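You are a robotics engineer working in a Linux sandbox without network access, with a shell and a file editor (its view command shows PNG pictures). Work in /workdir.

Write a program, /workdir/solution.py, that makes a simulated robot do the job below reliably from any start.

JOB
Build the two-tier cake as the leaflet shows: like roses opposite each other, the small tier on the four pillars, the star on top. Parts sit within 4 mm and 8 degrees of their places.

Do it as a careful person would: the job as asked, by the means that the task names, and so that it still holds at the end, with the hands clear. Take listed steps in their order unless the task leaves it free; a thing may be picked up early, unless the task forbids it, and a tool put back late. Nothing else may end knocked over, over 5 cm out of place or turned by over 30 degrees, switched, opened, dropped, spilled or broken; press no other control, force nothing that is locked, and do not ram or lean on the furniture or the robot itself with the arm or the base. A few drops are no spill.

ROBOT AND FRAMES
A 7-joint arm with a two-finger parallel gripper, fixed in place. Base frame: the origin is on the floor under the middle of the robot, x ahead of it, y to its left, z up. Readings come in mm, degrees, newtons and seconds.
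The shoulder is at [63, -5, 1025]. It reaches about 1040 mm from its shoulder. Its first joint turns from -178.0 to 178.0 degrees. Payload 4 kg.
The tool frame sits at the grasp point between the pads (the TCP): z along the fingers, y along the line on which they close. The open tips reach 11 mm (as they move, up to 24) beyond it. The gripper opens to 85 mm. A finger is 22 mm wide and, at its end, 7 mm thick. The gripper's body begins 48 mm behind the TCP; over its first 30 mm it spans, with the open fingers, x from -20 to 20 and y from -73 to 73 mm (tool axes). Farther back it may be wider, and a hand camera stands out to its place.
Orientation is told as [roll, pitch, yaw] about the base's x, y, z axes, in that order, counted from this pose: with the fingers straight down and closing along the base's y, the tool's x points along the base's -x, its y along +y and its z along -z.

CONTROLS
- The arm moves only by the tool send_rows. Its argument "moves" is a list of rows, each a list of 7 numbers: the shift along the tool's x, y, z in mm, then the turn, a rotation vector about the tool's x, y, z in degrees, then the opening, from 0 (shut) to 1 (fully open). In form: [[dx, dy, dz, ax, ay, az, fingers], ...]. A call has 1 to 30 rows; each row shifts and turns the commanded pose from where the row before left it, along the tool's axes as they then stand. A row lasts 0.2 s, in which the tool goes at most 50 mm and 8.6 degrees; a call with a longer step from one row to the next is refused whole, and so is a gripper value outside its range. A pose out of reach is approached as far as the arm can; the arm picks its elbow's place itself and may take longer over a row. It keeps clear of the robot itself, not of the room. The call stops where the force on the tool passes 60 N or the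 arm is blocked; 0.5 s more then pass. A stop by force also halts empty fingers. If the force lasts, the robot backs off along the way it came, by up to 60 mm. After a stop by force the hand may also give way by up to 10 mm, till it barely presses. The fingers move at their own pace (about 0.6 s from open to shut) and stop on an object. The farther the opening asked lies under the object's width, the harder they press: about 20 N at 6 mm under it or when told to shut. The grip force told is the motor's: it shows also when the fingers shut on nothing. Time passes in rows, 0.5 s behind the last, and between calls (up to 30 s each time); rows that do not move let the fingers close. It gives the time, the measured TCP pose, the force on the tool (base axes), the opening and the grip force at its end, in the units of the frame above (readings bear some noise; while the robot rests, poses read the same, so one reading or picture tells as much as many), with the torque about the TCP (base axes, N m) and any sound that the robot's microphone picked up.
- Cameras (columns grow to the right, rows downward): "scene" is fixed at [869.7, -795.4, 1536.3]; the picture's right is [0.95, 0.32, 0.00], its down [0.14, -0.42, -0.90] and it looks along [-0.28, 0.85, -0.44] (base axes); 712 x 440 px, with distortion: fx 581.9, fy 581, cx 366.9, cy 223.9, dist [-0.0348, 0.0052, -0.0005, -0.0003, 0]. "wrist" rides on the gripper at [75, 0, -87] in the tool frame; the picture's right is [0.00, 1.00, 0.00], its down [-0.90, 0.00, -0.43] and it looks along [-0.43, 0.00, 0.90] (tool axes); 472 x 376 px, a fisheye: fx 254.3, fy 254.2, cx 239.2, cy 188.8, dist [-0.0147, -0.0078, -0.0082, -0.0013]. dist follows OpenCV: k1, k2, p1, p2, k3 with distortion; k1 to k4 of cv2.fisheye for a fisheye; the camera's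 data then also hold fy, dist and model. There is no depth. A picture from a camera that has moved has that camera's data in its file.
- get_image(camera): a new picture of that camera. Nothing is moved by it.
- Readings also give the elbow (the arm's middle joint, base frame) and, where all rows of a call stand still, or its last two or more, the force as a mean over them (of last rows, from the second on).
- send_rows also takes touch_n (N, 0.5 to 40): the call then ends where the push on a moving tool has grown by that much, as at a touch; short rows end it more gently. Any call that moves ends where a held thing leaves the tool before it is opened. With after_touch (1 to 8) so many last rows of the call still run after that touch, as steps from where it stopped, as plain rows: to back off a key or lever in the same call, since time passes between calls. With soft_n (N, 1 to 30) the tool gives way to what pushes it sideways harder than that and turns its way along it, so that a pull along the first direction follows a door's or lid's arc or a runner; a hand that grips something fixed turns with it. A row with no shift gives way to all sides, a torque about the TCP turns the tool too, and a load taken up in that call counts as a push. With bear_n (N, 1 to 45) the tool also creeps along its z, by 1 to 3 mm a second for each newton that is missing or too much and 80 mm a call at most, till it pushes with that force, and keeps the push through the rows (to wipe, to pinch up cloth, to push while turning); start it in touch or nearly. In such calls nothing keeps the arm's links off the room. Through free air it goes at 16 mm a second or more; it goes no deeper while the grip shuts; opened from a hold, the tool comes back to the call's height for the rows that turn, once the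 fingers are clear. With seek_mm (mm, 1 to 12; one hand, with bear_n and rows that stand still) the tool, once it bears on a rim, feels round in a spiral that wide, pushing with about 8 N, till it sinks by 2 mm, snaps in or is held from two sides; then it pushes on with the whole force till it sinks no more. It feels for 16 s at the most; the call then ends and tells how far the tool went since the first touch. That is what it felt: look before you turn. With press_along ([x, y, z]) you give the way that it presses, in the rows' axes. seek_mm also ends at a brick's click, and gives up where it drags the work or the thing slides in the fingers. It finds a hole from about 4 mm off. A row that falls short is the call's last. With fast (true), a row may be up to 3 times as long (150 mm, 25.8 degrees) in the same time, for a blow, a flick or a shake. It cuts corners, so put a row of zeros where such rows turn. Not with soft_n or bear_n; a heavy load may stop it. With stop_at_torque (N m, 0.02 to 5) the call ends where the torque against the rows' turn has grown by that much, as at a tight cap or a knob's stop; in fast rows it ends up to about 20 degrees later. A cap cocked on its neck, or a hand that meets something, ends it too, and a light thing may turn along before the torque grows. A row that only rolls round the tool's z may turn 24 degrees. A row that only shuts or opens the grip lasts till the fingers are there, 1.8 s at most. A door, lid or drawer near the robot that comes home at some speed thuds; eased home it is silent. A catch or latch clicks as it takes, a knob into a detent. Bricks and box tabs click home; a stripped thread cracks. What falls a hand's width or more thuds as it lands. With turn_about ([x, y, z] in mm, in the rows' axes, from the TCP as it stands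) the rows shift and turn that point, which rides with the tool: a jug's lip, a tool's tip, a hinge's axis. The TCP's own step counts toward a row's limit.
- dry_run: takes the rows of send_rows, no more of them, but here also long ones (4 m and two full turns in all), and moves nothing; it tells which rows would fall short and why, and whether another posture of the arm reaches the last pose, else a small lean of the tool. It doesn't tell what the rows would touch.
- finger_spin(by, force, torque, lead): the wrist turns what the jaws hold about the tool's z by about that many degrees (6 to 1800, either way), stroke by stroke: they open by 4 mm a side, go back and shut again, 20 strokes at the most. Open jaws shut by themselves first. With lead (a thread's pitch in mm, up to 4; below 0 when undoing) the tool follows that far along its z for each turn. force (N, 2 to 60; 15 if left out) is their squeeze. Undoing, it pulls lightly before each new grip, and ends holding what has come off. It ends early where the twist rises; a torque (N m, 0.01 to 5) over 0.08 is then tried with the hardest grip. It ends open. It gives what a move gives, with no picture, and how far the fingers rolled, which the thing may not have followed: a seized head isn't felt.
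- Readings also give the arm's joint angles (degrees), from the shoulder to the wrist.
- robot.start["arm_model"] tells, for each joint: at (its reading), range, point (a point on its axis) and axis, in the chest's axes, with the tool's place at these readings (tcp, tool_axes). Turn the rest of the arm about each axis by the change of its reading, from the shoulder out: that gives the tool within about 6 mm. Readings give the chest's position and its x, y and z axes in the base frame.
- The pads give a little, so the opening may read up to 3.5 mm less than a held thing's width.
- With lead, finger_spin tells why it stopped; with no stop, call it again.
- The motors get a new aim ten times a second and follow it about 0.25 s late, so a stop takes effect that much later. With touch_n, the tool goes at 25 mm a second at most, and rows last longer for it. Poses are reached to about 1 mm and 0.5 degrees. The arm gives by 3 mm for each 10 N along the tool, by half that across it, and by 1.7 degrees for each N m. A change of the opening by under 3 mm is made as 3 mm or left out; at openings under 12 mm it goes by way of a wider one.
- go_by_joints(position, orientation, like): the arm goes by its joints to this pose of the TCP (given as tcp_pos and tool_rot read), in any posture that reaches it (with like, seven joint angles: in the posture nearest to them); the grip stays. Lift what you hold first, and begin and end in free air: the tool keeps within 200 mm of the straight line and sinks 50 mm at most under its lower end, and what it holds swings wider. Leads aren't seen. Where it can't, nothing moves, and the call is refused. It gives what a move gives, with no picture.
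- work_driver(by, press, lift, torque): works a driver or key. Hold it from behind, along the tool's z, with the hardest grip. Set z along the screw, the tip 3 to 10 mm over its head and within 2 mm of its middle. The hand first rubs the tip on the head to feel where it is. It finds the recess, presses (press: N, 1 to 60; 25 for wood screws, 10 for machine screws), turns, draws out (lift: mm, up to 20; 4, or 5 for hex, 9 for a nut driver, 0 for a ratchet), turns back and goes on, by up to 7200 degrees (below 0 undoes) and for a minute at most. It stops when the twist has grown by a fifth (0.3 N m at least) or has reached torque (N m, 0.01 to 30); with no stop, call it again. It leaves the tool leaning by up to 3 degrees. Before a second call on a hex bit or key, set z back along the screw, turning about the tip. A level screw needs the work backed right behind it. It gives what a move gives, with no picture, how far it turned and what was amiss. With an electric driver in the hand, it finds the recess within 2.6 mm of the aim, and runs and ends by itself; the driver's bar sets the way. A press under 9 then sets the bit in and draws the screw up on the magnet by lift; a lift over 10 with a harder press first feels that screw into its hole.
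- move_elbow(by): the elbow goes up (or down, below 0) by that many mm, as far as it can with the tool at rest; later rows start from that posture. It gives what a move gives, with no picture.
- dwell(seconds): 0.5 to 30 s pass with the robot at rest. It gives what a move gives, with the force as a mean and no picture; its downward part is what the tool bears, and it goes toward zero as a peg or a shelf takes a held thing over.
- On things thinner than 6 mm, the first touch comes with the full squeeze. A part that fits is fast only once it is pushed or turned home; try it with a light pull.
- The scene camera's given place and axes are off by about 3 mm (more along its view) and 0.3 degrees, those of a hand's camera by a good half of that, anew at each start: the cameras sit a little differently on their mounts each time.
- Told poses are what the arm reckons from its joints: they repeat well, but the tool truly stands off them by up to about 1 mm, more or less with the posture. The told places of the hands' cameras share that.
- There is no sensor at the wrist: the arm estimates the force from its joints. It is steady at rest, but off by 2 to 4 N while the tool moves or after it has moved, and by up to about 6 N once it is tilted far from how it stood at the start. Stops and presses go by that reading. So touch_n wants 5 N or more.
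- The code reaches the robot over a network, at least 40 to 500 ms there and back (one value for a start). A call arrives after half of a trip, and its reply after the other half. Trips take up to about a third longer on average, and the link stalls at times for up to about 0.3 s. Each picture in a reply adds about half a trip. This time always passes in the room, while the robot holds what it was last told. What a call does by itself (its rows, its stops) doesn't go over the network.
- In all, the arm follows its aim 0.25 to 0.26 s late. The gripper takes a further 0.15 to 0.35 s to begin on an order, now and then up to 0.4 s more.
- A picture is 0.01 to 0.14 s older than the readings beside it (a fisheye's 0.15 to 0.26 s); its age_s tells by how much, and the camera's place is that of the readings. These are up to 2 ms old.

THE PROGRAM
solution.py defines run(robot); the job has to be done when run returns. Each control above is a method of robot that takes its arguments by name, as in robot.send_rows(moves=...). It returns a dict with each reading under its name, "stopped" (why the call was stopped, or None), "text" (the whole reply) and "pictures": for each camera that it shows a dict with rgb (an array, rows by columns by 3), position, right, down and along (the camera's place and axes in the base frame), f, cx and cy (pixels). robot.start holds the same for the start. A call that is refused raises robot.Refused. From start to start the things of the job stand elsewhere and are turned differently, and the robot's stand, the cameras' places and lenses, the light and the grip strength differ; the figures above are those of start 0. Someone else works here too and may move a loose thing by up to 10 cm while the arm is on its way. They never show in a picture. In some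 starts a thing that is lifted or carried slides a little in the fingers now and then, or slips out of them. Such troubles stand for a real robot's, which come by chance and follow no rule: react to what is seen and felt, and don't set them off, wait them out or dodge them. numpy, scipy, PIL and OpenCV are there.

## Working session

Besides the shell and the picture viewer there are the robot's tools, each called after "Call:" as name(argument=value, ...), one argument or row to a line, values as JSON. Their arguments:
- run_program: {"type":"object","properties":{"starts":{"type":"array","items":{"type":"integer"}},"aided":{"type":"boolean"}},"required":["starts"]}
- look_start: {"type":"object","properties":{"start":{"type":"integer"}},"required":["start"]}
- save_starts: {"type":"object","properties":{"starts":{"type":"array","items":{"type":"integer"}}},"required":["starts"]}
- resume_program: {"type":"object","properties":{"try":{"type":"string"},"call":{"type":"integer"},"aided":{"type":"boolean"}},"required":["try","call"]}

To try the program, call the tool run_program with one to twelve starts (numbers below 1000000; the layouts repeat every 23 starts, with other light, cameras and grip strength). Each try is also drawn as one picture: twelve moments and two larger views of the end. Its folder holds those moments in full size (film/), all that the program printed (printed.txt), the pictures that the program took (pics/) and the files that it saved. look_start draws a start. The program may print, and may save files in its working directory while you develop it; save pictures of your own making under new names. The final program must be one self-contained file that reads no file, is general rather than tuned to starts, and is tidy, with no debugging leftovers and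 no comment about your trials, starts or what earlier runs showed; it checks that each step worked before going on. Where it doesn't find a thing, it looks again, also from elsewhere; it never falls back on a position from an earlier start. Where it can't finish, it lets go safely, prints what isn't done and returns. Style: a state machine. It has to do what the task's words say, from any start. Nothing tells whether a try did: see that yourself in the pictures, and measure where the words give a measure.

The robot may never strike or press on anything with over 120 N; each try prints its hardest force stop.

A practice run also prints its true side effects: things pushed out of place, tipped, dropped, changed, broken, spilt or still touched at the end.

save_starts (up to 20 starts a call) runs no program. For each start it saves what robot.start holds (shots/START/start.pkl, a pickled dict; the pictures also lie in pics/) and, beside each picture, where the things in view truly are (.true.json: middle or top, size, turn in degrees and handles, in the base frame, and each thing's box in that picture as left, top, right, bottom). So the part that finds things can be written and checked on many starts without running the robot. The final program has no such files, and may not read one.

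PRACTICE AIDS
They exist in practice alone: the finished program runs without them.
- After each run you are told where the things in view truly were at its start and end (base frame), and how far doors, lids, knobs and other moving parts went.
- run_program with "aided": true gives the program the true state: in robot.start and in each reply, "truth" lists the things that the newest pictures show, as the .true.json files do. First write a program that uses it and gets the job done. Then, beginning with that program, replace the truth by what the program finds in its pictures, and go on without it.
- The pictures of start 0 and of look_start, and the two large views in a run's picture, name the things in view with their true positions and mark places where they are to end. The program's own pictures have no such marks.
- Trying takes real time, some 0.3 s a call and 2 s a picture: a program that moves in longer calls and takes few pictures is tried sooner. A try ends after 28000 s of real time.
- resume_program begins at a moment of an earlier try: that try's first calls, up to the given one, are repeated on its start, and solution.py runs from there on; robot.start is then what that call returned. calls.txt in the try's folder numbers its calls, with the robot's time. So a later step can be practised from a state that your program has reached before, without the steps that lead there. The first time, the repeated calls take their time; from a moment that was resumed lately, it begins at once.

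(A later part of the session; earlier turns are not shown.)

Call:
run_program(
  starts=[1,3,6,7,12,13,15,17],
  aided=true,
)

```text
start 1: the program ran to its end; ended at 661 s after 434 calls; force stops 0; side effects: none; picture: runs/035_start1/film.png
truly, at the start (base frame, mm): large cake tier middle [304.0, 404.0, 891.0], turned 135.0 degrees; small cake tier middle [115.0, 574.0, 921.0], turned -45.0 degrees; cake pillar middle [417.0, 272.0, 920.0], turned -45.0 degrees; pink sugar rose middle [639.0, 239.0, 863.0], turned 112.0 degrees; cake pillar middle [454.0, 235.0, 920.0], turned -45.0 degrees; pink sugar rose middle [558.0, 313.0, 863.0], turned 113.0 degrees; cake pillar middle [540.0, 151.0, 920.0], turned -45.0 degrees; yellow sugar rose middle [540.0, 220.0, 863.0], turned 34.0 degrees; cake pillar middle [576.0, 113.0, 920.0], turned -45.0 degrees; yellow sugar rose middle [529.0, 396.0, 859.0], turned 45.0 degrees; star topper middle [496.0, 191.0, 904.0], turned -45.0 degrees; fountain auger middle [592.0, 26.0, 928.0], turned -45.0 degrees; fountain column middle [655.0, 90.0, 930.0], turned -45.0 degrees
truly, at the end (base frame, mm): large cake tier middle [304.0, 404.0, 891.0], turned 135.0 degrees; small cake tier middle [115.0, 574.0, 921.0], turned -45.0 degrees; cake pillar middle [304.0, 470.0, 927.0], turned -23.0 degrees; pink sugar rose middle [249.0, 349.0, 926.0], turned -170.0 degrees; cake pillar middle [370.0, 404.0, 927.0], turned -18.0 degrees; pink sugar rose middle [359.0, 459.0, 926.0], turned -157.0 degrees; cake pillar middle [595.0, 342.0, 861.0], turned -179.0 degrees; yellow sugar rose middle [359.0, 350.0, 926.0], turned 77.0 degrees; cake pillar middle [576.0, 113.0, 920.0], turned -45.0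 degrees; yellow sugar rose middle [248.0, 459.0, 926.0], turned 140.0 degrees; star topper middle [496.0, 191.0, 904.0], turned -45.0 degrees; fountain auger middle [592.0, 26.0, 928.0], turned -45.0 degrees; fountain column middle [655.0, 90.0, 930.0], turned -45.0 degrees
   call 119 stopped in row 6: the held thing left the tool; the commanded pose is  [] [-1.0, 0.6, 4.9]
right yellow rose: the arm did not arrive (stopped in row 6: the held thing left the tool; the commanded pose is now the measured one)
   call 150 stopped in row 7: the held thing left the tool; the commanded pose is  [] [0.6, 0.5, 0.4]
right yellow rose: the part has left the fingers
   call 209 stopped in row 11: the force on the tool changed by as much as was ask [] [0.2, -0.6, 2.0]
right yellow rose: the part does not go into its hole
front left pillar: the hole is not where it was
front left pillar: the hole is not where it was
front left pillar: the hole is not where it was
   call 364 stopped in row 11: the force on the tool changed by as much as was ask [] [-1.3, 1.5, 3.9]
front left pillar: the fingers shut to 0.0 mm
front left pillar: the fingers shut to 0.0 mm
front left pillar: the fingers shut to 0.0 mm
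front left pillar: the fingers shut to 0.0 mm
front left pillar: the fingers shut to 0.0 mm
front left pillar: the fingers shut to 0.0 mm
Not done: front left pillar, front right pillar, small tier, star

start 3: the program ran to its end; ended at 1247 s after 658 calls; force stops 0; side effects: none; picture: runs/035_start3/film.png
truly, at the start (base frame, mm): large cake tier middle [329.0, 367.0, 891.0], turned -49.0 degrees; small cake tier middle [150.0, 539.0, 921.0], turned -45.0 degrees; cake pillar middle [453.0, 236.0, 920.0], turned -45.0 degrees; pink sugar rose middle [565.0, -23.0, 863.0], turned 47.0 degrees; cake pillar middle [489.0, 199.0, 920.0], turned -45.0 degrees; pink sugar rose middle [510.0, 48.0, 859.0], turned -128.0 degrees; cake pillar middle [576.0, 115.0, 920.0], turned -45.0 degrees; yellow sugar rose middle [563.0, 281.0, 863.0], turned -161.0 degrees; cake pillar middle [611.0, 78.0, 920.0], turned -45.0 degrees; yellow sugar rose middle [641.0, 233.0, 863.0], turned 81.0 degrees; star topper middle [532.0, 155.0, 904.0], turned -45.0 degrees; fountain auger middle [627.0, -9.0, 928.0], turned -45.0 degrees; fountain column middle [691.0, 54.0, 930.0], turned -45.0 degrees
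truly, at the end (base frame, mm): large cake tier middle [329.0, 367.0, 891.0], turned -49.0 degrees; small cake tier middle [150.0, 539.0, 921.0], turned -45.0 degrees; cake pillar middle [333.0, 433.0, 927.0], turned -13.0 degrees; pink sugar rose middle [270.0, 316.0, 926.0], turned -145.0 degrees; cake pillar middle [395.0, 363.0, 927.0], turned -15.0 degrees; pink sugar rose middle [387.0, 419.0, 926.0], turned -125.0 degrees; cake pillar middle [263.0, 372.0, 927.0], turned 10.0 degrees; yellow sugar rose middle [277.0, 426.0, 926.0], turned -115.0 degrees; cake pillar middle [324.0, 301.0, 927.0], turned -6.0 degrees; yellow sugar rose middle [380.0, 309.0, 926.0], turned -155.0 degrees; star topper middle [532.0, 155.0, 904.0], turned -45.0 degrees; cake leaflet middle [510.0, 575.0, 983.0], turned -54.0 degrees
back pink rose: the fingers shut to 0.0 mm
left yellow rose: the part's tip does not show
   call 149 stopped in row 14: the force on the tool changed by as much as was ask [] [2.1, 1.7, 0.2]
right yellow rose: the part is not where it was
right yellow rose: the part is not where it was
   call 243 stopped in row 11: the force on the tool changed by as much as was ask [] [1.9, 0.8, 0.1]
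right yellow rose: the part does not go into its hole
small tier: the arm can not take the posture for the small tier
small tier: the arm can not take the posture for the small tier
small tier: the arm can not take the posture for the small tier
small tier: the arm can not take the posture for the small tier
small tier: the arm can not take the posture for the small tier
small tier: the arm can not take the posture for the small tier
small tier: the arm can not take the posture for the small tier
small tier: the arm can not take the posture for the small tier
small tier: the arm can not take the posture for the small tier
Not done: small tier, star

start 6: the program ran to its end; ended at 628 s after 386 calls; force stops 0; side effects: none; picture: runs/035_start6/film.png
truly, at the start (base frame, mm): large cake tier middle [457.0, 378.0, 891.0], turned -41.0 degrees; small cake tier middle [256.0, 503.0, 921.0], turned -45.0 degrees; cake pillar middle [559.0, 201.0, 920.0], turned -45.0 degrees; pink sugar rose middle [750.0, 178.0, 863.0], turned -8.0 degrees; cake pillar middle [595.0, 164.0, 920.0], turned -45.0 degrees; pink sugar rose middle [654.0, 304.0, 863.0], turned 129.0 degrees; cake pillar middle [682.0, 80.0, 920.0], turned -45.0 degrees; yellow sugar rose middle [718.0, 249.0, 863.0], turned -75.0 degrees; cake pillar middle [717.0, 42.0, 920.0], turned -45.0 degrees; yellow sugar rose middle [615.0, 241.0, 859.0], turned -37.0 degrees; star topper middle [638.0, 120.0, 904.0], turned -45.0 degrees
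truly, at the end (base frame, mm): large cake tier middle [457.0, 378.0, 891.0], turned -41.0 degrees; small cake tier middle [458.0, 377.0, 1006.0], turned -41.0 degrees; cake pillar middle [453.0, 444.0, 927.0], turned -23.0 degrees; pink sugar rose middle [405.0, 319.0, 926.0], turned -170.0 degrees; cake pillar middle [524.0, 382.0, 927.0], turned -23.0 degrees; pink sugar rose middle [508.0, 437.0, 926.0], turned 112.0 degrees; cake pillar middle [391.0, 374.0, 927.0], turned 2.0 degrees; yellow sugar rose middle [516.0, 327.0, 926.0], turned 129.0 degrees; cake pillar middle [462.0, 312.0, 927.0], turned -20.0 degrees; yellow sugar rose middle [399.0, 429.0, 926.0], turned 14.0 degrees; star topper middle [459.0, 377.0, 1034.0], turned -41.0 degrees
front pink rose: the part is not where it was
   call 290 stopped in row 21: the force on the tool changed by as much as was ask [] [-1.9, 2.6, -2.2]
The cake is built.

start 7: the program ran to its end; ended at 897 s after 505 calls; force stops 0; side effects: none; picture: runs/035_start7/film.png
truly, at the start (base frame, mm): large cake tier middle [391.0, 284.0, 891.0], turned -38.0 degrees; small cake tier middle [185.0, 433.0, 921.0], turned -45.0 degrees; cake pillar middle [488.0, 130.0, 920.0], turned -45.0 degrees; cake pillar middle [525.0, 93.0, 920.0], turned -45.0 degrees; pink sugar rose middle [615.0, -99.0, 863.0], turned -31.0 degrees; cake pillar middle [611.0, 9.0, 920.0], turned -45.0 degrees; yellow sugar rose middle [741.0, 125.0, 863.0], turned -66.0 degrees; cake pillar middle [646.0, -28.0, 920.0], turned -45.0 degrees; yellow sugar rose middle [596.0, 238.0, 859.0], turned -26.0 degrees; star topper middle [567.0, 49.0, 904.0], turned -45.0 degrees
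truly, at the end (base frame, mm): large cake tier middle [391.0, 284.0, 891.0], turned -38.0 degrees; small cake tier middle [392.0, 284.0, 1006.0], turned -37.0 degrees; cake pillar middle [383.0, 349.0, 927.0], turned -20.0 degrees; pink sugar rose middle [439.0, 345.0, 926.0], turned -163.0 degrees; cake pillar middle [457.0, 292.0, 927.0], turned -20.0 degrees; pink sugar rose middle [343.0, 223.0, 926.0], turned 116.0 degrees; cake pillar middle [325.0, 276.0, 927.0], turned 12.0 degrees; yellow sugar rose middle [452.0, 234.0, 926.0], turned -151.0 degrees; cake pillar middle [399.0, 218.0, 927.0], turned 0.0 degrees; yellow sugar rose middle [330.0, 332.0, 926.0], turned -153.0 degrees; star topper middle [566.0, 52.0, 904.0], turned -45.0 degrees; fountain auger middle [663.0, -115.0, 928.0], turned -45.0 degrees; fountain column middle [726.0, -52.0, 930.0], turned -45.0 degrees
   call 116 stopped in row 11: the force on the tool changed by as much as was ask [] [1.0, 1.0, 1.5]
back pink rose: the part does not go into its hole
star: the part's tip does not show
star: the part's tip does not show
star: the part's tip does not show
star: the part's tip does not show
star: the part's tip does not show
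star: the part's tip does not show
   call 470 stopped in row 11: the force on the tool changed by as much as was ask [] [-1.1, 0.9, 1.5]
star: the part's tip does not show
star: the part's tip does not show
star: the part's tip does not show
Not done: star

start 12: the program ran to its end; ended at 443 s after 269 calls; force stops 0; side effects: none; picture: runs/035_start12/film.png
truly, at the start (base frame, mm): large cake tier middle [478.0, 390.0, 891.0], turned -44.0 degrees; small cake tier middle [256.0, 503.0, 921.0], turned -45.0 degrees; cake pillar middle [559.0, 201.0, 920.0], turned -45.0 degrees; pink sugar rose middle [754.0, 288.0, 863.0], turned 144.0 degrees; cake pillar middle [595.0, 164.0, 920.0], turned -45.0 degrees; pink sugar rose middle [687.0, -28.0, 863.0], turned 114.0 degrees; cake pillar middle [682.0, 80.0, 920.0], turned -45.0 degrees; yellow sugar rose middle [616.0, 6.0, 863.0], turned 4.0 degrees; cake pillar middle [717.0, 42.0, 920.0], turned -45.0 degrees; yellow sugar rose middle [808.0, 230.0, 859.0], turned 110.0 degrees; star topper middle [638.0, 120.0, 904.0], turned -45.0 degrees
truly, at the end (base frame, mm): large cake tier middle [478.0, 390.0, 891.0], turned -44.0 degrees; small cake tier middle [256.0, 503.0, 921.0], turned -45.0 degrees; cake pillar middle [559.0, 201.0, 920.0], turned -45.0 degrees; pink sugar rose middle [532.0, 446.0, 926.0], turned 73.0 degrees; cake pillar middle [595.0, 164.0, 920.0], turned -45.0 degrees; pink sugar rose middle [680.0, -42.0, 859.0], turned 139.0 degrees; cake pillar middle [682.0, 80.0, 920.0], turned -45.0 degrees; yellow sugar rose middle [533.0, 336.0, 926.0], turned 130.0 degrees; cake pillar middle [717.0, 42.0, 920.0], turned -45.0 degrees; yellow sugar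 rose middle [421.0, 444.0, 926.0], turned 163.0 degrees; star topper middle [638.0, 120.0, 904.0], turned -45.0 degrees; fountain auger middle [733.0, -45.0, 928.0], turned -45.0 degrees; fountain column middle [797.0, 19.0, 930.0], turned -45.0 degrees
   call 5  ['out of reach, approached as far as the arm can: row 10 (row 10: joint 1 at its end (1 is at the shoulder); short by 5.0 mm and 0.0 degrees)'] [-1.5, -1.9, 0.8]
survey: the pictures of the large tier disagree
   call 146 stopped in row 10: the force on the tool changed by as much as was ask [] [-2.4, 1.0, 2.2]
left yellow rose: the part does not go into its hole
   call 222 stopped in row 15: the force on the tool changed by as much as was ask [] [0.8, -1.0, 0.5]
front pink rose: there is no place to put the part down
front pink rose: there is no place to put the part down
front pink rose: there is no place to put the part down
front pink rose: there is no place to put the part down
front pink rose: there is no place to put the part down
front pink rose: there is no place to put the part down
front pink rose: there is no place to put the part down
front pink rose: there is no place to put the part down
front pink rose: there is no place to put the part down
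front pink rose: there is no place to put the part down
front pink rose: there is no place to put the part down
   call 265 stopped in row 7: the force on the tool changed by as much as was aske [] [-0.7, -3.0, 1.9]
Not done: front pink rose, back left pillar, back right pillar, front left pillar, front right pillar, small tier, star

start 13: the program ran to its end; ended at 661 s after 400 calls; force stops 1, the hardest at 60 N; side effects: tc upper broken; picture: runs/035_start13/film.png
truly, at the start (base frame, mm): large cake tier middle [383.0, 329.0, 891.0], turned 142.0 degrees; small cake tier middle [185.0, 503.0, 921.0], turned -45.0 degrees; cake pillar middle [488.0, 201.0, 920.0], turned -45.0 degrees; pink sugar rose middle [634.0, 249.0, 863.0], turned 108.0 degrees; cake pillar middle [525.0, 164.0, 920.0], turned -45.0 degrees; pink sugar rose middle [549.0, 205.0, 863.0], turned -109.0 degrees; cake pillar middle [611.0, 80.0, 920.0], turned -45.0 degrees; yellow sugar rose middle [459.0, 85.0, 863.0], turned -146.0 degrees; cake pillar middle [646.0, 42.0, 920.0], turned -45.0 degrees; yellow sugar rose middle [588.0, 16.0, 880.0], turned -45.0 degrees; star topper middle [567.0, 120.0, 904.0], turned -45.0 degrees
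truly, at the end (base frame, mm): large cake tier middle [383.0, 329.0, 891.0], turned 142.0 degrees; small cake tier middle [383.0, 329.0, 1006.0], turned -38.0 degrees; pink sugar rose middle [334.0, 267.0, 926.0], turned 17.0 degrees; cake pillar middle [449.0, 337.0, 927.0], turned -27.0 degrees; cake pillar middle [317.0, 321.0, 927.0], turned 50.0 degrees; yellow sugar rose middle [322.0, 377.0, 926.0], turned -53.0 degrees; cake pillar middle [391.0, 263.0, 927.0], turned -31.0 degrees; yellow sugar rose middle [445.0, 280.0, 926.0], turned -3.0 degrees; star topper middle [382.0, 329.0, 1033.0], turned -38.0 degrees; cake leaflet middle [627.0, 512.0, 983.0], turned -44.0 degrees
hardest at 60 N'] [-2.5, 1.2, -2.9]
   call 351  ['stops so far: 1, the hardest at 60 N'] [-2.1, 1.7, -1.6]
   call 352  ['stops so far: 1, the hardest at 60 N'] [-2.2, 0.4, -5.6]
   call 353  ['stops so far: 1, the hardest at 60 N'] [-1.9, 0.6, -6.8]
   call 355  ['stops so far: 1, the hardest at 60 N'] [-1.4, 0.8, -5.4]
   call 356  ['stops so far: 1, the hardest at 60 N'] [-2.1, 0.3, -6.6]
   call 358  ['stops so far: 1, the hardest at 60 N'] [-0.6, -0.3, -6.4]
   call 360  ['stops so far: 1, the hardest at 60 N'] [-1.6, 0.1, -6.4]
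   call 361  ['stops so far: 1, the hardest at 60 N'] [-2.1, 0.7, -4.2]
   call 362 stopped in row 8: the held thing left the tool; the commanded pose is  ['stops so far: 1, the hardest at 60 N'] [-2.1, -0.6, -3.6]
   call 363  ['stops so far: 1, the hardest at 60 N'] [-2.6, -0.8, -3.2]
   call 364  ['stops so far: 1, the hardest at 60 N'] [-2.0, 0.1, -3.2]
   call 365  ['stops so far: 1, the hardest at 60 N'] [-2.5, -0.4, -3.0]
   call 366  ['stops so far: 1, the hardest at 60 N'] [-3.3, -0.2, -0.4]
   call 368  ['stops so far: 1, the hardest at 60 N'] [-3.2, 0.1, -1.5]
   call 369  ['stops so far: 1, the hardest at 60 N'] [-2.0, 1.7, -2.5]
   call 370  ['stops so far: 1, the hardest at 60 N'] [-1.8, 0.2, -4.0]
   call 371  ['stops so far: 1, the hardest at 60 N'] [-0.8, 0.4, 1.0]
   call 372  ['stops so far: 1, the hardest at 60 N'] [-0.2, -0.6, 0.6]
   call 374  ['stops so far: 1, the hardest at 60 N'] [-0.4, -0.5, 2.2]
   call 377  ['stops so far: 1, the hardest at 60 N'] [-0.5, -1.0, 2.5]
   call 380  ['stops so far: 1, the hardest at 60 N'] [-0.3, -1.7, 1.5]
   call 382  ['stops so far: 1, the hardest at 60 N'] [-0.3, -1.6, 1.6]
   call 383  ['stops so far: 1, the hardest at 60 N'] [-0.4, -1.6, 1.5]
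   call 385  ['stops so far: 1, the hardest at 60 N'] [0.0, -0.4, 2.1]
   call 387  ['stops so far: 1, the hardest at 60 N'] [0.6, -0.3, 1.7]
   call 388  ['stops so far: 1, the hardest at 60 N'] [-0.3, -0.1, 1.9]
   call 389  ['stops so far: 1, the hardest at 60 N'] [0.0, -1.0, 0.5]
   call 391  ['stops so far: 1, the hardest at 60 N'] [-0.9, -2.2, 1.3]
   call 393  ['stops so far: 1, the hardest at 60 N'] [-1.2, -1.4, 1.7]
   call 395  ['stops so far: 1, the hardest at 60 N'] [-1.9, 0.1, 1.0]
   call 396  ['stops so far: 1, the hardest at 60 N'] [-2.1, -0.6, 1.2]
   call 398  ['stops so far: 1, the hardest at 60 N'] [-0.4, 0.1, 0.6]
   call 400  ['stops so far: 1, the hardest at 60 N'] [-2.3, -0.5, 0.2]
The cake is built.

start 15: the program ran to its end; ended at 777 s after 393 calls; force stops 0; side effects: none; picture: runs/035_start15/film.png
truly, at the start (base frame, mm): large cake tier middle [366.0, 335.0, 891.0], turned -122.0 degrees; small cake tier middle [150.0, 468.0, 921.0], turned -45.0 degrees; cake pillar middle [453.0, 165.0, 920.0], turned -45.0 degrees; pink sugar rose middle [420.0, 57.0, 863.0], turned 46.0 degrees; cake pillar middle [489.0, 129.0, 920.0], turned -45.0 degrees; pink sugar rose middle [676.0, 86.0, 863.0], turned 127.0 degrees; cake pillar middle [576.0, 45.0, 920.0], turned -45.0 degrees; yellow sugar rose middle [638.0, 242.0, 863.0], turned 3.0 degrees; cake pillar middle [611.0, 7.0, 920.0], turned -45.0 degrees; yellow sugar rose middle [561.0, 206.0, 859.0], turned 154.0 degrees; star topper middle [532.0, 84.0, 904.0], turned -45.0 degrees; fountain auger middle [627.0, -80.0, 928.0], turned -45.0 degrees; fountain column middle [691.0, -16.0, 930.0], turned -45.0 degrees
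truly, at the end (base frame, mm): large cake tier middle [366.0, 335.0, 891.0], turned -122.0 degrees; small cake tier middle [366.0, 333.0, 1006.0], turned -32.0 degrees; cake pillar middle [351.0, 400.0, 927.0], turned -13.0 degrees; pink sugar rose middle [407.0, 402.0, 926.0], turned -126.0 degrees; cake pillar middle [430.0, 350.0, 927.0], turned -30.0 degrees; pink sugar rose middle [326.0, 269.0, 926.0], turned 64.0 degrees; cake pillar middle [302.0, 319.0, 927.0], turned 48.0 degrees; cake pillar middle [381.0, 271.0, 927.0], turned -15.0 degrees; yellow sugar rose middle [299.0, 376.0, 926.0], turned -155.0 degrees; star topper middle [365.0, 333.0, 1034.0], turned -31.0 degrees; cake leaflet middle [570.0, 513.0, 983.0], turned -45.0 degrees
   call 73 stopped in row 12: the force on the tool changed by as much as was ask [] [-3.0, -1.7, 2.3]
back pink rose: the part does not go into its hole
   call 253 stopped in row 18: the force on the tool changed by as much as was ask [] [-1.4, 1.4, -0.3]
front left pillar: the part does not come upright
The cake is built.

start 17: the program ran to its end; ended at 811 s after 464 calls; force stops 0; side effects: none; picture: runs/035_start17/film.png
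truly, at the start (base frame, mm): large cake tier middle [381.0, 440.0, 891.0], turned -50.0 degrees; small cake tier middle [185.0, 574.0, 921.0], turned -45.0 degrees; cake pillar middle [488.0, 272.0, 920.0], turned -45.0 degrees; pink sugar rose middle [504.0, 316.0, 863.0], turned 44.0 degrees; cake pillar middle [525.0, 235.0, 920.0], turned -45.0 degrees; pink sugar rose middle [670.0, 179.0, 863.0], turned 149.0 degrees; cake pillar middle [611.0, 151.0, 920.0], turned -45.0 degrees; yellow sugar rose middle [677.0, 363.0, 863.0], turned 172.0 degrees; cake pillar middle [646.0, 113.0, 920.0], turned -45.0 degrees; yellow sugar rose middle [606.0, 254.0, 859.0], turned 87.0 degrees; star topper middle [567.0, 191.0, 904.0], turned -45.0 degrees
truly, at the end (base frame, mm): large cake tier middle [381.0, 440.0, 891.0], turned -50.0 degrees; small cake tier middle [382.0, 441.0, 1006.0], turned -50.0 degrees; cake pillar middle [447.0, 435.0, 927.0], turned -16.0 degrees; pink sugar rose middle [321.0, 389.0, 926.0], turned -149.0 degrees; cake pillar middle [315.0, 446.0, 927.0], turned 4.0 degrees; yellow sugar rose middle [431.0, 381.0, 926.0], turned 177.0 degrees; cake pillar middle [375.0, 374.0, 927.0], turned -2.0 degrees; star topper middle [383.0, 441.0, 1034.0], turned 130.0 degrees
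   call 74 stopped in row 22: the held thing left the tool; the commanded pose is [] [-2.0, 0.9, 0.5]
back pink rose: the arm did not arrive (stopped in row 22: the held thing left the tool; the commanded pose is now the measured one)
right yellow rose: the part has moved
right yellow rose: the part is not where it was
The cake is built.
```

```bash
cd /workdir; grep -v "stops so far" runs/035_start13/notes.txt | tail -32 | cut -c1-260; grep -n "60 N" runs/035_start13/moves.txt | head -3 | cut -c1-500
```

```text
      depth 47.0
front right pillar/insert c313 v76-77 cpu0 t516.0 
      score 0.43
      seated [-1.1 -0.7 -0.8]
front right pillar/check c318 v77-78 cpu0 t518.2 
small tier/choose c320 v78-78 cpu0 t518.2 
      Wedge(angle=np.float64(339.0), offset=53, side=1) False -38
small tier/reach_tier c320 v78-81 cpu9 t554.0 
      side [ 0.  -0.2  0.8] 0.54
      hold [189.4 509.7 954.1] 10.9 0.55 9.6 8.1
small tier/lift_tier c338 v81-83 cpu0 t577.3 hold [-53.3 -15.3  55.9] ax [-0.13, 0.98, 0.14] w 8.1
      hold [ 385.9  333.7 1029.7] 11.6 0.57 9.9 8.1
      pillars [ 0.2  0.6 -0. ] 0.33
      hold [ 385.8  336.5 1037. ] 11.7 0.57 9.9 8.1
      pillars [ 0.2 -1.   0.3] 0.35
small tier/set_tier c354 v83-86 cpu2 t619.0 
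      seat [-0.2 -0.   0.1] 0.1 0.51
small tier/check_tier c371 v86-89 cpu1 t629.6 
star/choose c381 v89-89 cpu0 t629.6 
star/find c381 v89-89 cpu0 t631.7 [ 0.  0. 77.] tilt 0
      there 0.65
star/pick c382 v89-90 cpu0 t643.9 hold [ 0.  0. 16.] ax [0.0, 0.0, 1.0] w 6.0
      tilt 2.2 hole [ 1.8 -1.2  0. ]
      tilt 0.1 hole [ 1.7 -0.9  0. ]
      depth 29.0
star/insert c389 v90-92 cpu0 t654.5 
      score 0.67
      seated [-2.6  0.2 -1.5]
star/check c396 v92-93 cpu0 t656.7 
/choose c398 v93-93 cpu0 t656.7 
      The cake is built.
/finish c398 v93-93 cpu0 t660.7 
21:53 send_rows n=1 {} t=79.5 p=[539.8, 220.9, 896.7] r=[7.6, -18.3, -129.6] F=[-0.3, 0.7, 3.1] T=[0.04, -0.02, -0.08] w=0.0 g=29.1 j=[35.7, 47.8, 7.6, 64.8, 7.9, 82.3, 19.7] stopped in row 1: the force on the tool passed its limit at 60 N (the readings are from after the stop); the commanded pose is now the measured one ['mean force: [-0.94, -0.79, 5.19]', "joints allow a turn about the tool's z of: [230.0, -180.0]", 'stops so far: 1, the hardest at 60 N', 'stopped in row 1: the force on the to
22:54 dwell n=0 {'seconds': 0.5} t=80.9 p=[539.8, 220.9, 896.6] r=[7.6, -18.3, -129.6] F=[-0.2, 0.8, 3.7] T=[0.04, 0.0, -0.09] w=0.0 g=28.9 j=[35.7, 47.8, 7.6, 64.7, 7.9, 82.3, 19.7] None ['mean force: [-0.21, 0.66, 3.65]', 'stops so far: 1, the hardest at 60 N']
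23:56 send_rows n=1 {} t=82.5 p=[539.4, 220.6, 894.6] r=[7.6, -18.3, -129.6] F=[0.6, -1.4, 1.2] T=[0.24, 0.05, 0.01] w=10.9 g=0.0 j=[35.7, 47.8, 7.6, 65.0, 7.9, 82.0, 19.7] None ['mean force: [0.09, -0.51, 2.21]', "joints allow a turn about the tool's z of: [230.0, -180.0]", 'stops so far: 1, the hardest at 60 N']
```

```bash
cd /workdir && cut -c1-200 runs/035_start1/notes.txt | sed -n 12,130p
```

```text
      seated [0.  0.  0.3]
back pink rose/check c74 v19-20 cpu0 t115.3 
left yellow rose/choose c76 v20-20 cpu0 t115.3 
left yellow rose/find c76 v20-23 cpu1 t127.4 [-107.2  165.6   13.3] tilt 72
left yellow rose/pick c86 v23-24 cpu0 t142.5 hold [-3.  0. 19.] ax [0.34, -0.0, 0.94] w 25.1
      tilt 1.8 hole [-0.1  0.1  0. ]
      depth 19.2
left yellow rose/insert c93 v24-25 cpu1 t152.5 
      seated [ 0.   0.  -0.1]
left yellow rose/check c98 v25-26 cpu0 t154.6 
right yellow rose/choose c100 v26-26 cpu0 t154.6 
right yellow rose/find c100 v26-29 cpu1 t170.4 [25.7 47.6 13.3] tilt 91
right yellow rose/pick c110 v29-30 cpu6 t186.6 hold [28.  0. 22.] ax [-1.0, 0.0, 0.0] w 5.3
         call 119 stopped in row 6: the held thing left the tool; the commanded pose is  [] [-1.0, 0.6, 4.9]
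right yellow rose/lay c117 v30-30 cpu0 t188.4 hold [28.  0. 22.] ax [-1.0, 0.0, 0.0] w 0.0
      right yellow rose: the arm did not arrive (stopped in row 6: the held thing left the tool; the commanded pose is now the measured one)
right yellow rose/recover c119 v30-31 cpu0 t189.5 
right yellow rose/choose c121 v31-31 cpu0 t189.5 
right yellow rose/find c121 v31-38 cpu1 t214.7 [40.6 97.6 13.3] tilt 90
         call 150 stopped in row 7: the held thing left the tool; the commanded pose is  [] [0.6, 0.5, 0.4]
right yellow rose/pick c143 v38-39 cpu9 t236.7 hold [28.  0. 19.] ax [-1.0, 0.0, 0.0] w 0.0
      right yellow rose: the part has left the fingers
right yellow rose/recover c150 v39-40 cpu0 t241.2 
right yellow rose/choose c154 v40-40 cpu0 t241.2 
right yellow rose/find c154 v40-47 cpu1 t269.1 [ 31.9 123.9  13.6] tilt 135
right yellow rose/pick c176 v47-48 cpu5 t286.1 hold [ 0.  0. 20.] ax [-0.97, 0.0, -0.26] w 25.8
right yellow rose/lay c183 v48-48 cpu0 t298.0 
right yellow rose/choose c188 v48-48 cpu0 t298.0 
right yellow rose/find c188 v48-51 cpu0 t308.4 [-108.6  132.4   13.3] tilt 89
right yellow rose/pick c198 v51-52 cpu0 t322.6 hold [-3.  0. 19.] ax [0.47, -0.0, 0.88] w 25.5
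      tilt 0.8 hole [-0.1  0.2  0. ]
         call 209 stopped in row 11: the force on the tool changed by as much as was ask [] [0.2, -0.6, 2.0]
      depth 3.1
right yellow rose/insert c205 v52-53 cpu0 t330.4 hold [-2.6  0.2 19.2] ax [0.48, 0.01, 0.88] w 25.5
      right yellow rose: the part does not go into its hole
right yellow rose/recover c209 v53-54 cpu2 t333.6 hold [-2.6  0.2 19.2] ax [0.48, 0.01, 0.88] w 25.5
right yellow rose/lay c212 v54-54 cpu0 t349.3 
right yellow rose/choose c218 v54-54 cpu0 t349.3 
right yellow rose/find c218 v54-57 cpu0 t361.3 [-2.1 87.8 13.3] tilt 90
right yellow rose/pick c228 v57-58 cpu0 t373.9 hold [-3.  0. 19.] ax [0.47, -0.0, 0.88] w 25.5
      tilt 2.3 hole [0.2 0.2 0. ]
      depth 20.8
right yellow rose/insert c235 v58-59 cpu0 t383.9 
      seated [0.  0.  0.1]
right yellow rose/check c240 v59-60 cpu0 t386.0 
front pink rose/choose c242 v60-60 cpu0 t386.0 
front pink rose/find c242 v60-63 cpu1 t397.5 [ 73.6 147.7  13.3] tilt 90
front pink rose/pick c252 v63-64 cpu3 t411.9 hold [ 0.  0. 17.] ax [-1.0, 0.0, 0.0] w 25.5
front pink rose/lay c259 v64-64 cpu0 t422.0 
front pink rose/choose c264 v64-64 cpu0 t422.0 
front pink rose/find c264 v64-67 cpu0 t436.0 [ 54.  121.   13.3] tilt 90
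front pink rose/pick c274 v67-68 cpu0 t448.3 hold [-3.  0. 19.] ax [0.47, -0.0, 0.88] w 25.1
      tilt 1.5 hole [-0.3  0.3  0. ]
      depth 20.2
front pink rose/insert c281 v68-69 cpu1 t459.1 
      seated [0.  0.  0.1]
front pink rose/check c286 v69-70 cpu0 t461.1 
back left pillar/choose c288 v70-70 cpu0 t461.1 
back left pillar/find c288 v70-70 cpu0 t462.6 [-112.   -0.  111.] tilt 0
      there 0.45
back left pillar/pick c289 v70-71 cpu1 t474.7 hold [0. 0. 0.] ax [0.0, 0.0, 1.0] w 21.7
      tilt 0.7 hole [-0.3  0.   0. ]
      depth 48.3
back left pillar/insert c296 v71-72 cpu0 t484.1 
      score 0.44
      seated [-0.7 -0.8 -0.3]
back left pillar/check c301 v72-73 cpu0 t486.2 
back right pillar/choose c303 v73-73 cpu0 t486.2 
back right pillar/find c303 v73-73 cpu0 t488.0 [-60.   0. 111.] tilt 0
      there 0.43
back right pillar/pick c304 v73-74 cpu1 t500.6 hold [0. 0. 0.] ax [0.0, 0.0, 1.0] w 22.0
      tilt 0.1 hole [0.  0.1 0. ]
      depth 48.9
back right pillar/insert c311 v74-75 cpu0 t510.3 
      score 0.34
      seated [-0.   0.1 -0.1]
back right pillar/check c316 v75-76 cpu0 t512.4 
front left pillar/choose c318 v76-76 cpu0 t512.4 
front left pillar/find c318 v76-76 cpu0 t514.2 [ 60.  -0. 111.] tilt 0
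      there 0.44
front left pillar/pick c319 v76-77 cpu1 t527.3 hold [0. 0. 0.] ax [0.0, 0.0, 1.0] w 22.0
      tilt 9.0 hole [-0.  -0.1  0. ]
front left pillar/insert c326 v77-81 cpu1 t538.9 hold [0. 0. 0.] ax [-0.15, -0.02, 0.99] w 22.0
      front left pillar: the hole is not where it was
front left pillar/recover c337 v81-82 cpu0 t540.6 hold [0. 0. 0.] ax [-0.15, -0.02, 0.99] w 22.0
front left pillar/insert c339 v82-85 cpu1 t549.3 hold [0. 0. 0.] ax [-0.15, -0.02, 0.99] w 22.0
      front left pillar: the hole is not where it was
front left pillar/recover c348 v85-86 cpu0 t551.0 hold [0. 0. 0.] ax [-0.15, -0.02, 0.99] w 22.0
front left pillar/insert c350 v86-89 cpu1 t559.9 hold [0. 0. 0.] ax [-0.15, -0.02, 0.99] w 22.0
      front left pillar: the hole is not where it was
front left pillar/recover c359 v89-90 cpu0 t561.6 hold [0. 0. 0.] ax [-0.15, -0.02, 0.99] w 22.0
         call 364 stopped in row 11: the force on the tool changed by as much as was ask [] [-1.3, 1.5, 3.9]
front left pillar/lay c361 v90-90 cpu0 t571.4 
front left pillar/choose c366 v90-90 cpu0 t571.4 
front left pillar/find c366 v90-90 cpu0 t573.0 [-60.   0. 111.] tilt 0
      there 0.23
front left pillar/pick c367 v90-91 cpu0 t580.9 
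      front left pillar: the fingers shut to 0.0 mm
front left pillar/recover c373 v91-92 cpu0 t585.4 
front left pillar/choose c377 v92-92 cpu0 t585.4 
front left pillar/find c377 v92-92 cpu0 t587.0 [-60.   0. 111.] tilt 0
      there 0.21
front left pillar/pick c378 v92-93 cpu0 t594.9 
      front left pillar: the fingers shut to 0.0 mm
front left pillar/recover c384 v93-94 cpu0 t599.8 
front left pillar/choose c388 v94-94 cpu0 t599.8 
front left pillar/find c388 v94-94 cpu0 t601.6 [-60.   0. 111.] tilt 0
      there 0.24
front left pillar/pick c389 v94-95 cpu0 t609.5 
      front left pillar: the fingers shut to 0.0 mm
front left pillar/recover c395 v95-96 cpu0 t613.9 
front left pillar/choose c399 v96-96 cpu0 t613.9 
front left pillar/find c399 v96-96 cpu0 t615.7 [-60.   0. 111.] tilt 0
      there 0.23
front left pillar/pick c400 v96-97 cpu0 t624.0 
      front left pillar: the fingers shut to 0.0 mm
front left pillar/recover c406 v97-98 cpu0 t628.5 
front left pillar/choose c410 v98-98 cpu0 t628.5 
front left pillar/find c410 v98-98 cpu0 t630.3 [-60.   0. 111.] tilt 0
```

```bash
cd /workdir && grep -v "stops so far" runs/035_start13/notes.txt | head -24 | cut -c1-220; sed -n 12,26p runs/035_start13/moves.txt | cut -c1-230; echo; grep -E "^(33[6-9]|3[4-6][0-9]) " runs/035_start13/moves.txt | cut -c1-215; head -c 1500 runs/035_start13/printed.txt
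```

```text
         dry: would fall short: row 12, 13, 14, 16, 17, 19 (row 12: joint 1 at its end (1 is at the shoulder); short by 4.0 mm and 3.0 degrees; another posture of the arm reaches the last pose)
/survey c0 v0-11 cpu4 t53.6 
back pink rose/choose c37 v11-11 cpu0 t53.6 
back pink rose/find c37 v11-14 cpu1 t64.0 [-84.5  39.   13.3] tilt 90
back pink rose/pick c47 v14-15 cpu6 t79.5 
      back pink rose: the fingers shut to 0.0 mm
back pink rose/recover c53 v15-16 cpu0 t84.3 
back pink rose/choose c57 v16-16 cpu0 t84.3 
back pink rose/find c57 v16-19 cpu1 t96.0 [-80.5  38.6  13. ] tilt 130
back pink rose/pick c67 v19-20 cpu6 t115.6 hold [-27.    0.   26.2] ax [0.97, 0.0, -0.26] w 5.2
back pink rose/lay c74 v20-20 cpu0 t126.8 
back pink rose/choose c79 v20-20 cpu0 t126.8 
back pink rose/find c79 v20-23 cpu1 t137.3 [-108.4  175.9   13.3] tilt 90
back pink rose/pick c89 v23-24 cpu0 t149.7 hold [-3.  0. 19.] ax [0.59, -0.0, 0.81] w 25.5
      tilt 2.4 hole [ 0.5 -0.2 -0. ]
      depth 18.9
back pink rose/insert c96 v24-25 cpu0 t160.7 
      seated [0.  0.  0.6]
back pink rose/check c101 v25-26 cpu0 t162.8 
left yellow rose/choose c103 v26-26 cpu0 t162.8 
left yellow rose/find c103 v26-29 cpu0 t174.9 [-64.7 -99.9  13.3] tilt 90
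left yellow rose/pick c113 v29-30 cpu7 t190.8 
      left yellow rose: the fingers shut to 0.0 mm
left yellow rose/recover c119 v30-31 cpu0 t195.9 
33 send_rows n=9 {} t=50.8 p=[700.0, 109.4, 1053.7] r=[-0.6, 17.7, -130.1] F=[-1.2, -0.2, 0.9] T=[-0.17, -0.16, 0.05] w=85.3 g=0.0 j=[2.3, 39.8, -2.6, 50.3, -11.6, 78.2, 47.1] None ["joints allow a turn about the tool's z of: [240
36 send_rows n=8 {} t=53.6 p=[570.3, 218.7, 1064.1] r=[-2.2, 6.9, -110.5] F=[0.2, -0.4, -0.2] T=[-0.06, -0.06, -0.09] w=85.3 g=0.0 j=[16.3, 32.5, -6.1, 59.3, -3.3, 85.3, 48.5] None ["joints allow a turn about the tool's z of: [250
38 send_rows n=1 {} t=55.5 p=[570.5, 218.4, 1064.1] r=[-2.2, 7.0, -110.5] F=[0.3, -0.4, -0.3] T=[-0.05, -0.05, -0.09] w=85.3 g=0.2 j=[16.2, 32.5, -6.1, 59.3, -3.4, 85.3, 48.5] None ['mean force: [0.29, -0.39, -0.21]', "joints allo
40 send_rows n=7 {} t=57.8 p=[516.2, 226.8, 999.8] r=[10.0, 6.3, -126.0] F=[-1.3, -0.1, 3.5] T=[0.06, -0.24, -0.24] w=85.3 g=0.0 j=[30.4, 22.6, 0.1, 88.0, 7.7, 59.8, 19.9] None ["joints allow a turn about the tool's z of: [250.0, 
43 send_rows n=8 {} t=60.8 p=[442.2, 135.7, 987.8] r=[8.4, 18.6, -129.8] F=[-1.5, 1.0, 1.7] T=[-0.26, -0.12, -0.17] w=85.3 g=0.1 j=[18.3, 4.3, 1.2, 117.6, -4.8, 38.0, 34.9] None ["joints allow a turn about the tool's z of: [210.0,
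46 send_rows n=10 {} t=64.0 p=[511.9, 144.0, 1019.7] r=[-17.2, -6.7, -150.3] F=[-2.1, 0.3, -0.5] T=[0.08, -0.2, -0.01] w=85.3 g=0.0 j=[12.5, 32.4, 6.9, 69.9, -16.8, 91.0, 24.1] None ["joints allow a turn about the tool's z of: [22
48 send_rows n=1 {} t=72.0 p=[512.0, 143.9, 1019.7] r=[-17.3, -7.0, -150.3] F=[-1.2, 0.6, -0.3] T=[0.04, -0.11, -0.08] w=33.5 g=0.1 j=[12.4, 32.7, 6.9, 69.5, -16.8, 91.4, 24.1] None ['mean force: [-1.53, 0.52, -0.36]', "joints all
50 send_rows n=10 {} t=75.0 p=[542.7, 233.6, 930.9] r=[7.1, -18.8, -129.6] F=[-0.1, -1.5, 4.1] T=[0.41, -0.11, -0.05] w=33.5 g=0.0 j=[36.2, 47.9, 7.8, 58.0, 7.4, 89.6, 20.3] None ["joints allow a turn about the tool's z of: [230.0
52 send_rows n=10 {'touch_n': 8} t=78.1 p=[537.5, 218.8, 888.7] r=[7.1, -18.8, -129.7] F=[-0.8, -1.4, 2.8] T=[0.39, -0.17, 0.07] w=33.5 g=0.0 j=[35.5, 48.3, 7.6, 65.3, 7.7, 81.9, 19.7] None ["joints allow a turn about the tool's z
53 send_rows n=1 {} t=79.5 p=[539.8, 220.9, 896.7] r=[7.6, -18.3, -129.6] F=[-0.3, 0.7, 3.1] T=[0.04, -0.02, -0.08] w=0.0 g=29.1 j=[35.7, 47.8, 7.6, 64.8, 7.9, 82.3, 19.7] stopped in row 1: the force on the tool passed its limit a
54 dwell n=0 {'seconds': 0.5} t=80.9 p=[539.8, 220.9, 896.6] r=[7.6, -18.3, -129.6] F=[-0.2, 0.8, 3.7] T=[0.04, 0.0, -0.09] w=0.0 g=28.9 j=[35.7, 47.8, 7.6, 64.7, 7.9, 82.3, 19.7] None ['mean force: [-0.21, 0.66, 3.65]', 'stops so
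56 send_rows n=1 {} t=82.5 p=[539.4, 220.6, 894.6] r=[7.6, -18.3, -129.6] F=[0.6, -1.4, 1.2] T=[0.24, 0.05, 0.01] w=10.9 g=0.0 j=[35.7, 47.8, 7.6, 65.0, 7.9, 82.0, 19.7] None ['mean force: [0.09, -0.51, 2.21]', "joints allow a tur
57 send_rows n=6 {} t=84.3 p=[544.0, 235.1, 937.5] r=[7.6, -18.3, -129.6] F=[-1.1, -2.7, 0.4] T=[0.39, -0.16, 0.02] w=10.9 g=0.2 j=[36.2, 47.3, 7.5, 57.7, 7.8, 89.9, 20.1] None ["joints allow a turn about the tool's z of: [230.0, 
58 send_rows n=1 {} t=86.2 p=[543.9, 235.0, 937.2] r=[7.6, -18.3, -129.6] F=[-1.1, -2.6, 0.5] T=[0.39, -0.15, 0.03] w=85.3 g=0.0 j=[36.2, 47.4, 7.5, 57.7, 7.8, 89.9, 20.1] None ['mean force: [-1.2, -2.69, 0.47]', "joints allow a t
60 send_rows n=9 {} t=89.2 p=[474.5, 179.0, 1020.8] r=[16.9, -7.6, -110.0] F=[-1.2, -1.1, 4.6] T=[0.01, -0.08, -0.08] w=85.3 g=0.0 j=[38.2, 17.7, 3.7, 92.9, 18.5, 66.6, 29.4] None ["joints allow a turn about the tool's z of: [280.

337 send_rows n=16 {} t=554.0 p=[173.6, 394.6, 924.9] r=[89.8, 0.1, 24.3] F=[-1.4, 1.1, -1.4] T=[0.26, -0.11, -0.15] w=66.3 g=0.0 j=[25.5, 62.0, 0.9, 137.6, -90.5, 90.9, -70.5] None ["joints allow a turn about the t
340 send_rows n=12 {'touch_n': 8} t=557.8 p=[157.3, 435.0, 925.7] r=[89.8, 0.1, 24.3] F=[-2.8, -0.4, -3.1] T=[0.43, -0.02, -0.42] w=66.3 g=0.1 j=[31.3, 61.7, -3.5, 136.6, -99.2, 89.6, -71.6] None ["joints allow a tu
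341 send_rows n=1 {} t=559.0 p=[157.3, 434.9, 925.3] r=[89.7, 0.2, 24.3] F=[-2.5, -0.5, -4.3] T=[0.39, -0.04, -0.38] w=50.4 g=0.8 j=[31.3, 61.7, -3.4, 136.6, -99.2, 89.6, -71.6] None ['mean force: [-2.64, -0.43, -3.
342 send_rows n=3 {} t=560.3 p=[159.2, 433.3, 925.1] r=[89.8, 0.1, 24.3] F=[-4.4, 0.4, -4.0] T=[0.21, -0.11, -0.69] w=50.4 g=0.8 j=[30.9, 61.7, -3.2, 136.5, -98.7, 89.6, -71.8] None ["joints allow a turn about the t
343 send_rows n=1 {} t=561.6 p=[159.1, 433.1, 925.6] r=[90.2, -0.1, 24.3] F=[-4.2, 0.2, -4.2] T=[0.14, -0.03, -0.58] w=36.9 g=0.4 j=[30.8, 62.0, -3.3, 136.4, -98.5, 89.9, -71.3] None ['mean force: [-4.2, 0.17, -4.16
344 send_rows n=5 {} t=563.2 p=[160.7, 431.9, 921.0] r=[88.8, 1.4, 24.3] F=[-3.5, 0.7, -2.8] T=[-0.13, -0.14, -0.53] w=36.9 g=1.7 j=[30.9, 61.5, -2.9, 136.5, -98.7, 88.9, -73.3] None ["joints allow a turn about the 
345 send_rows n=1 {} t=564.5 p=[160.7, 431.9, 920.7] r=[88.7, 1.5, 24.3] F=[-3.5, 0.5, -3.0] T=[-0.05, -0.15, -0.5] w=23.9 g=0.2 j=[30.9, 61.5, -2.9, 136.5, -98.7, 88.9, -73.4] None ['mean force: [-3.5, 0.57, -2.93]
346 send_rows n=4 {} t=566.0 p=[161.9, 432.0, 917.5] r=[87.5, 3.5, 24.2] F=[-1.6, 1.9, -4.1] T=[0.41, -0.17, -0.16] w=23.9 g=0.9 j=[31.0, 60.7, -2.6, 136.5, -98.9, 87.8, -76.1] None ["joints allow a turn about the t
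347 send_rows n=1 {} t=567.3 p=[161.6, 431.6, 917.2] r=[87.5, 3.5, 24.2] F=[-1.9, 1.5, -3.6] T=[0.38, -0.2, -0.18] w=12.7 g=0.4 j=[30.9, 60.8, -2.6, 136.5, -98.9, 87.8, -76.1] None ['mean force: [-1.7, 1.77, -3.62]'
348 send_rows n=4 {} t=568.8 p=[161.1, 431.5, 914.9] r=[85.7, 5.3, 24.0] F=[-1.5, 0.9, -2.8] T=[0.21, -0.1, -0.29] w=12.7 g=0.6 j=[31.4, 59.4, -2.3, 137.0, -99.5, 86.4, -78.9] None ["joints allow a turn about the to
349 send_rows n=1 {} t=569.9 p=[161.1, 431.5, 914.6] r=[85.7, 5.4, 24.0] F=[-1.8, 0.4, -2.9] T=[0.18, -0.08, -0.29] w=6.5 g=0.6 j=[31.4, 59.4, -2.2, 137.0, -99.6, 86.3, -78.9] None ['mean force: [-1.69, 0.59, -2.87]
350 send_rows n=5 {} t=571.5 p=[162.0, 431.9, 915.5] r=[87.6, 3.2, 24.2] F=[-2.5, 1.2, -2.9] T=[0.03, 0.0, -0.2] w=6.8 g=2.9 j=[30.9, 61.1, -2.7, 136.4, -98.9, 87.8, -75.5] None ["joints allow a turn about the tool'
351 send_rows n=5 {} t=573.8 p=[161.8, 431.9, 917.1] r=[89.5, 0.2, 24.2] F=[-2.1, 1.7, -1.6] T=[0.07, -0.12, -0.3] w=8.1 g=9.9 j=[31.1, 62.8, -2.4, 136.0, -98.3, 90.1, -71.4] None ["joints allow a turn about the too
352 send_rows n=4 {} t=575.2 p=[162.2, 432.2, 921.2] r=[89.6, 0.4, 24.2] F=[-2.2, 0.4, -5.6] T=[-0.14, -0.03, -0.3] w=8.1 g=9.3 j=[31.0, 62.3, -2.5, 136.1, -98.4, 90.1, -71.9] None ["joints allow a turn about the to
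353 send_rows n=7 {} t=577.3 p=[161.9, 432.2, 943.6] r=[90.0, 0.0, 24.2] F=[-1.9, 0.6, -6.8] T=[0.15, 0.1, -0.27] w=8.1 g=9.6 j=[30.7, 58.4, -3.0, 137.3, -98.5, 89.7, -74.1] None ["joints allow a turn about the tool
355 send_rows n=30 {} t=584.4 p=[347.5, 248.6, 1028.8] r=[89.9, 0.2, 31.6] F=[-1.4, 0.8, -5.4] T=[-0.16, 0.01, -0.08] w=8.1 g=9.4 j=[-2.9, 47.3, -1.2, 106.2, -58.9, 103.6, -113.2] None ["joints allow a turn about th
356 send_rows n=4 {} t=585.9 p=[367.2, 254.2, 1019.6] r=[90.0, 0.3, 31.0] F=[-2.1, 0.3, -6.6] T=[-0.12, 0.1, -0.41] w=8.1 g=9.9 j=[-2.3, 49.6, -1.2, 102.7, -60.2, 103.7, -114.6] None ["joints allow a turn about the 
358 send_rows n=4 {} t=588.0 p=[367.3, 254.9, 1027.1] r=[89.9, 0.3, 31.0] F=[-0.6, -0.3, -6.4] T=[0.09, 0.04, -0.15] w=8.1 g=9.9 j=[-2.3, 48.7, -1.3, 102.7, -60.5, 104.1, -115.5] None ["joints allow a turn about the
360 send_rows n=2 {} t=589.6 p=[366.5, 252.6, 1026.9] r=[89.9, 0.3, 31.0] F=[-1.6, 0.1, -6.4] T=[-0.03, 0.04, -0.22] w=8.1 g=9.8 j=[-2.5, 48.6, -1.2, 102.9, -60.2, 104.2, -115.3] None ["joints allow a turn about the
361 send_rows n=13 {} t=592.9 p=[366.4, 252.7, 1010.0] r=[90.0, 0.3, 31.0] F=[-2.1, 0.7, -4.2] T=[-0.21, -0.04, -0.32] w=8.1 g=9.4 j=[-2.4, 50.7, -1.1, 102.8, -59.8, 103.2, -113.4] None ["joints allow a turn about t
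362 send_rows n=8 {} t=596.1 p=[366.0, 252.1, 999.3] r=[90.0, 0.1, 30.9] F=[-2.1, -0.6, -3.6] T=[-0.04, 0.0, -0.28] w=7.3 g=3.4 j=[-2.5, 52.0, -1.1, 102.9, -59.5, 102.6, -112.0] stopped in row 8: the held thing left
363 send_rows n=1 {} t=597.4 p=[366.1, 252.1, 998.9] r=[89.9, 0.1, 30.9] F=[-2.6, -0.8, -3.2] T=[0.05, -0.05, -0.37] w=14.3 g=1.1 j=[-2.5, 52.1, -1.1, 102.8, -59.5, 102.5, -112.0] None ['mean force: [-2.51, -0.87, -
364 send_rows n=4 {} t=598.8 p=[365.1, 251.0, 994.5] r=[89.9, 0.1, 30.9] F=[-2.0, 0.1, -3.2] T=[0.06, -0.22, -0.32] w=14.3 g=1.1 j=[-2.6, 52.5, -1.0, 103.0, -59.2, 102.3, -111.4] None ["joints allow a turn about the
365 send_rows n=1 {} t=600.1 p=[365.1, 251.3, 995.1] r=[89.9, 0.1, 30.9] F=[-2.5, -0.4, -3.0] T=[-0.07, -0.26, -0.43] w=24.4 g=0.8 j=[-2.6, 52.4, -1.0, 103.0, -59.3, 102.3, -111.5] None ['mean force: [-2.34, -0.22, 
366 send_rows n=4 {} t=601.6 p=[365.2, 251.3, 992.0] r=[89.9, 0.1, 30.9] F=[-3.3, -0.2, -0.4] T=[-0.11, -0.19, -0.39] w=24.4 g=0.0 j=[-2.5, 52.9, -1.0, 102.9, -59.2, 102.2, -111.1] None ["joints allow a turn about t
368 send_rows n=2 {} t=603.0 p=[365.2, 251.2, 989.7] r=[89.9, 0.1, 30.9] F=[-3.2, 0.1, -1.5] T=[0.17, -0.08, -0.29] w=24.4 g=0.1 j=[-2.5, 53.2, -1.0, 102.9, -59.2, 102.1, -110.9] None ["joints allow a turn about the
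369 send_rows n=9 {} t=605.4 p=[369.6, 211.4, 989.3] r=[89.9, 0.1, 30.9] F=[-2.0, 1.7, -2.5] T=[0.2, -0.01, -0.36] w=24.4 g=0.1 j=[-9.0, 53.8, -3.6, 101.3, -54.0, 102.8, -111.9] None ["joints allow a turn about the 
   call 53 stopped in row 1: the force on the tool passed its limit at 60 N (the  ['stops so far: 1, the hardest at 60 N'] [-0.3, 0.7, 3.1]
back pink rose: the fingers shut to 0.0 mm
   call 54  ['stops so far: 1, the hardest at 60 N'] [-0.2, 0.8, 3.7]
   call 56  ['stops so far: 1, the hardest at 60 N'] [0.6, -1.4, 1.2]
   call 57  ['stops so far: 1, the hardest at 60 N'] [-1.1, -2.7, 0.4]
   call 58  ['stops so far: 1, the hardest at 60 N'] [-1.1, -2.6, 0.5]
   call 60  ['stops so far: 1, the hardest at 60 N'] [-1.2, -1.1, 4.6]
   call 63  ['stops so far: 1, the hardest at 60 N'] [-1.9, 1.7, 1.5]
   call 66  ['stops so far: 1, the hardest at 60 N'] [-1.8, -2.1, 1.0]
   call 68  ['stops so far: 1, the hardest at 60 N'] [-1.8, -2.2, 0.8]
   call 70  ['stops so far: 1, the hardest at 60 N'] [-0.4, -1.9, 2.2]
   call 72  ['stops so far: 1, the hardest at 60 N'] [-0.7, -1.0, 2.7]
   call 73  ['stops so far: 1, the hardest at 60 N'] [-0.8, -1.1, 2.8]
   call 74  ['stops so far: 1, the hardest at 60 N'] [-0.7, -2.6, 2.6]
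   call 76  ['stops so far: 1, the hardest at 60 N'] [0.2, -1.9, 2.7]
   call 77  ['stops so far: 1, the hardest at 60 N'] [-0.7, -0.4, 4.1]
   call 78  ['stops so far: 1, the hardest at 60 N'] [0.2, -1.1, 1.7]
   call 79  ['stops so far: 1, the hardest at 60 N'] [-0.5, -1.7, 0.7]
   call 80  ['stops so far: 1, the hardest at 60 N'] [-0.5, -1.6, 0.7]
   call 82  ['stops so far: 1, the hardest at 60 N'] [-1.1, -0.4, 1.1]
   call 85  ['stops so far: 1, the hardest a
```

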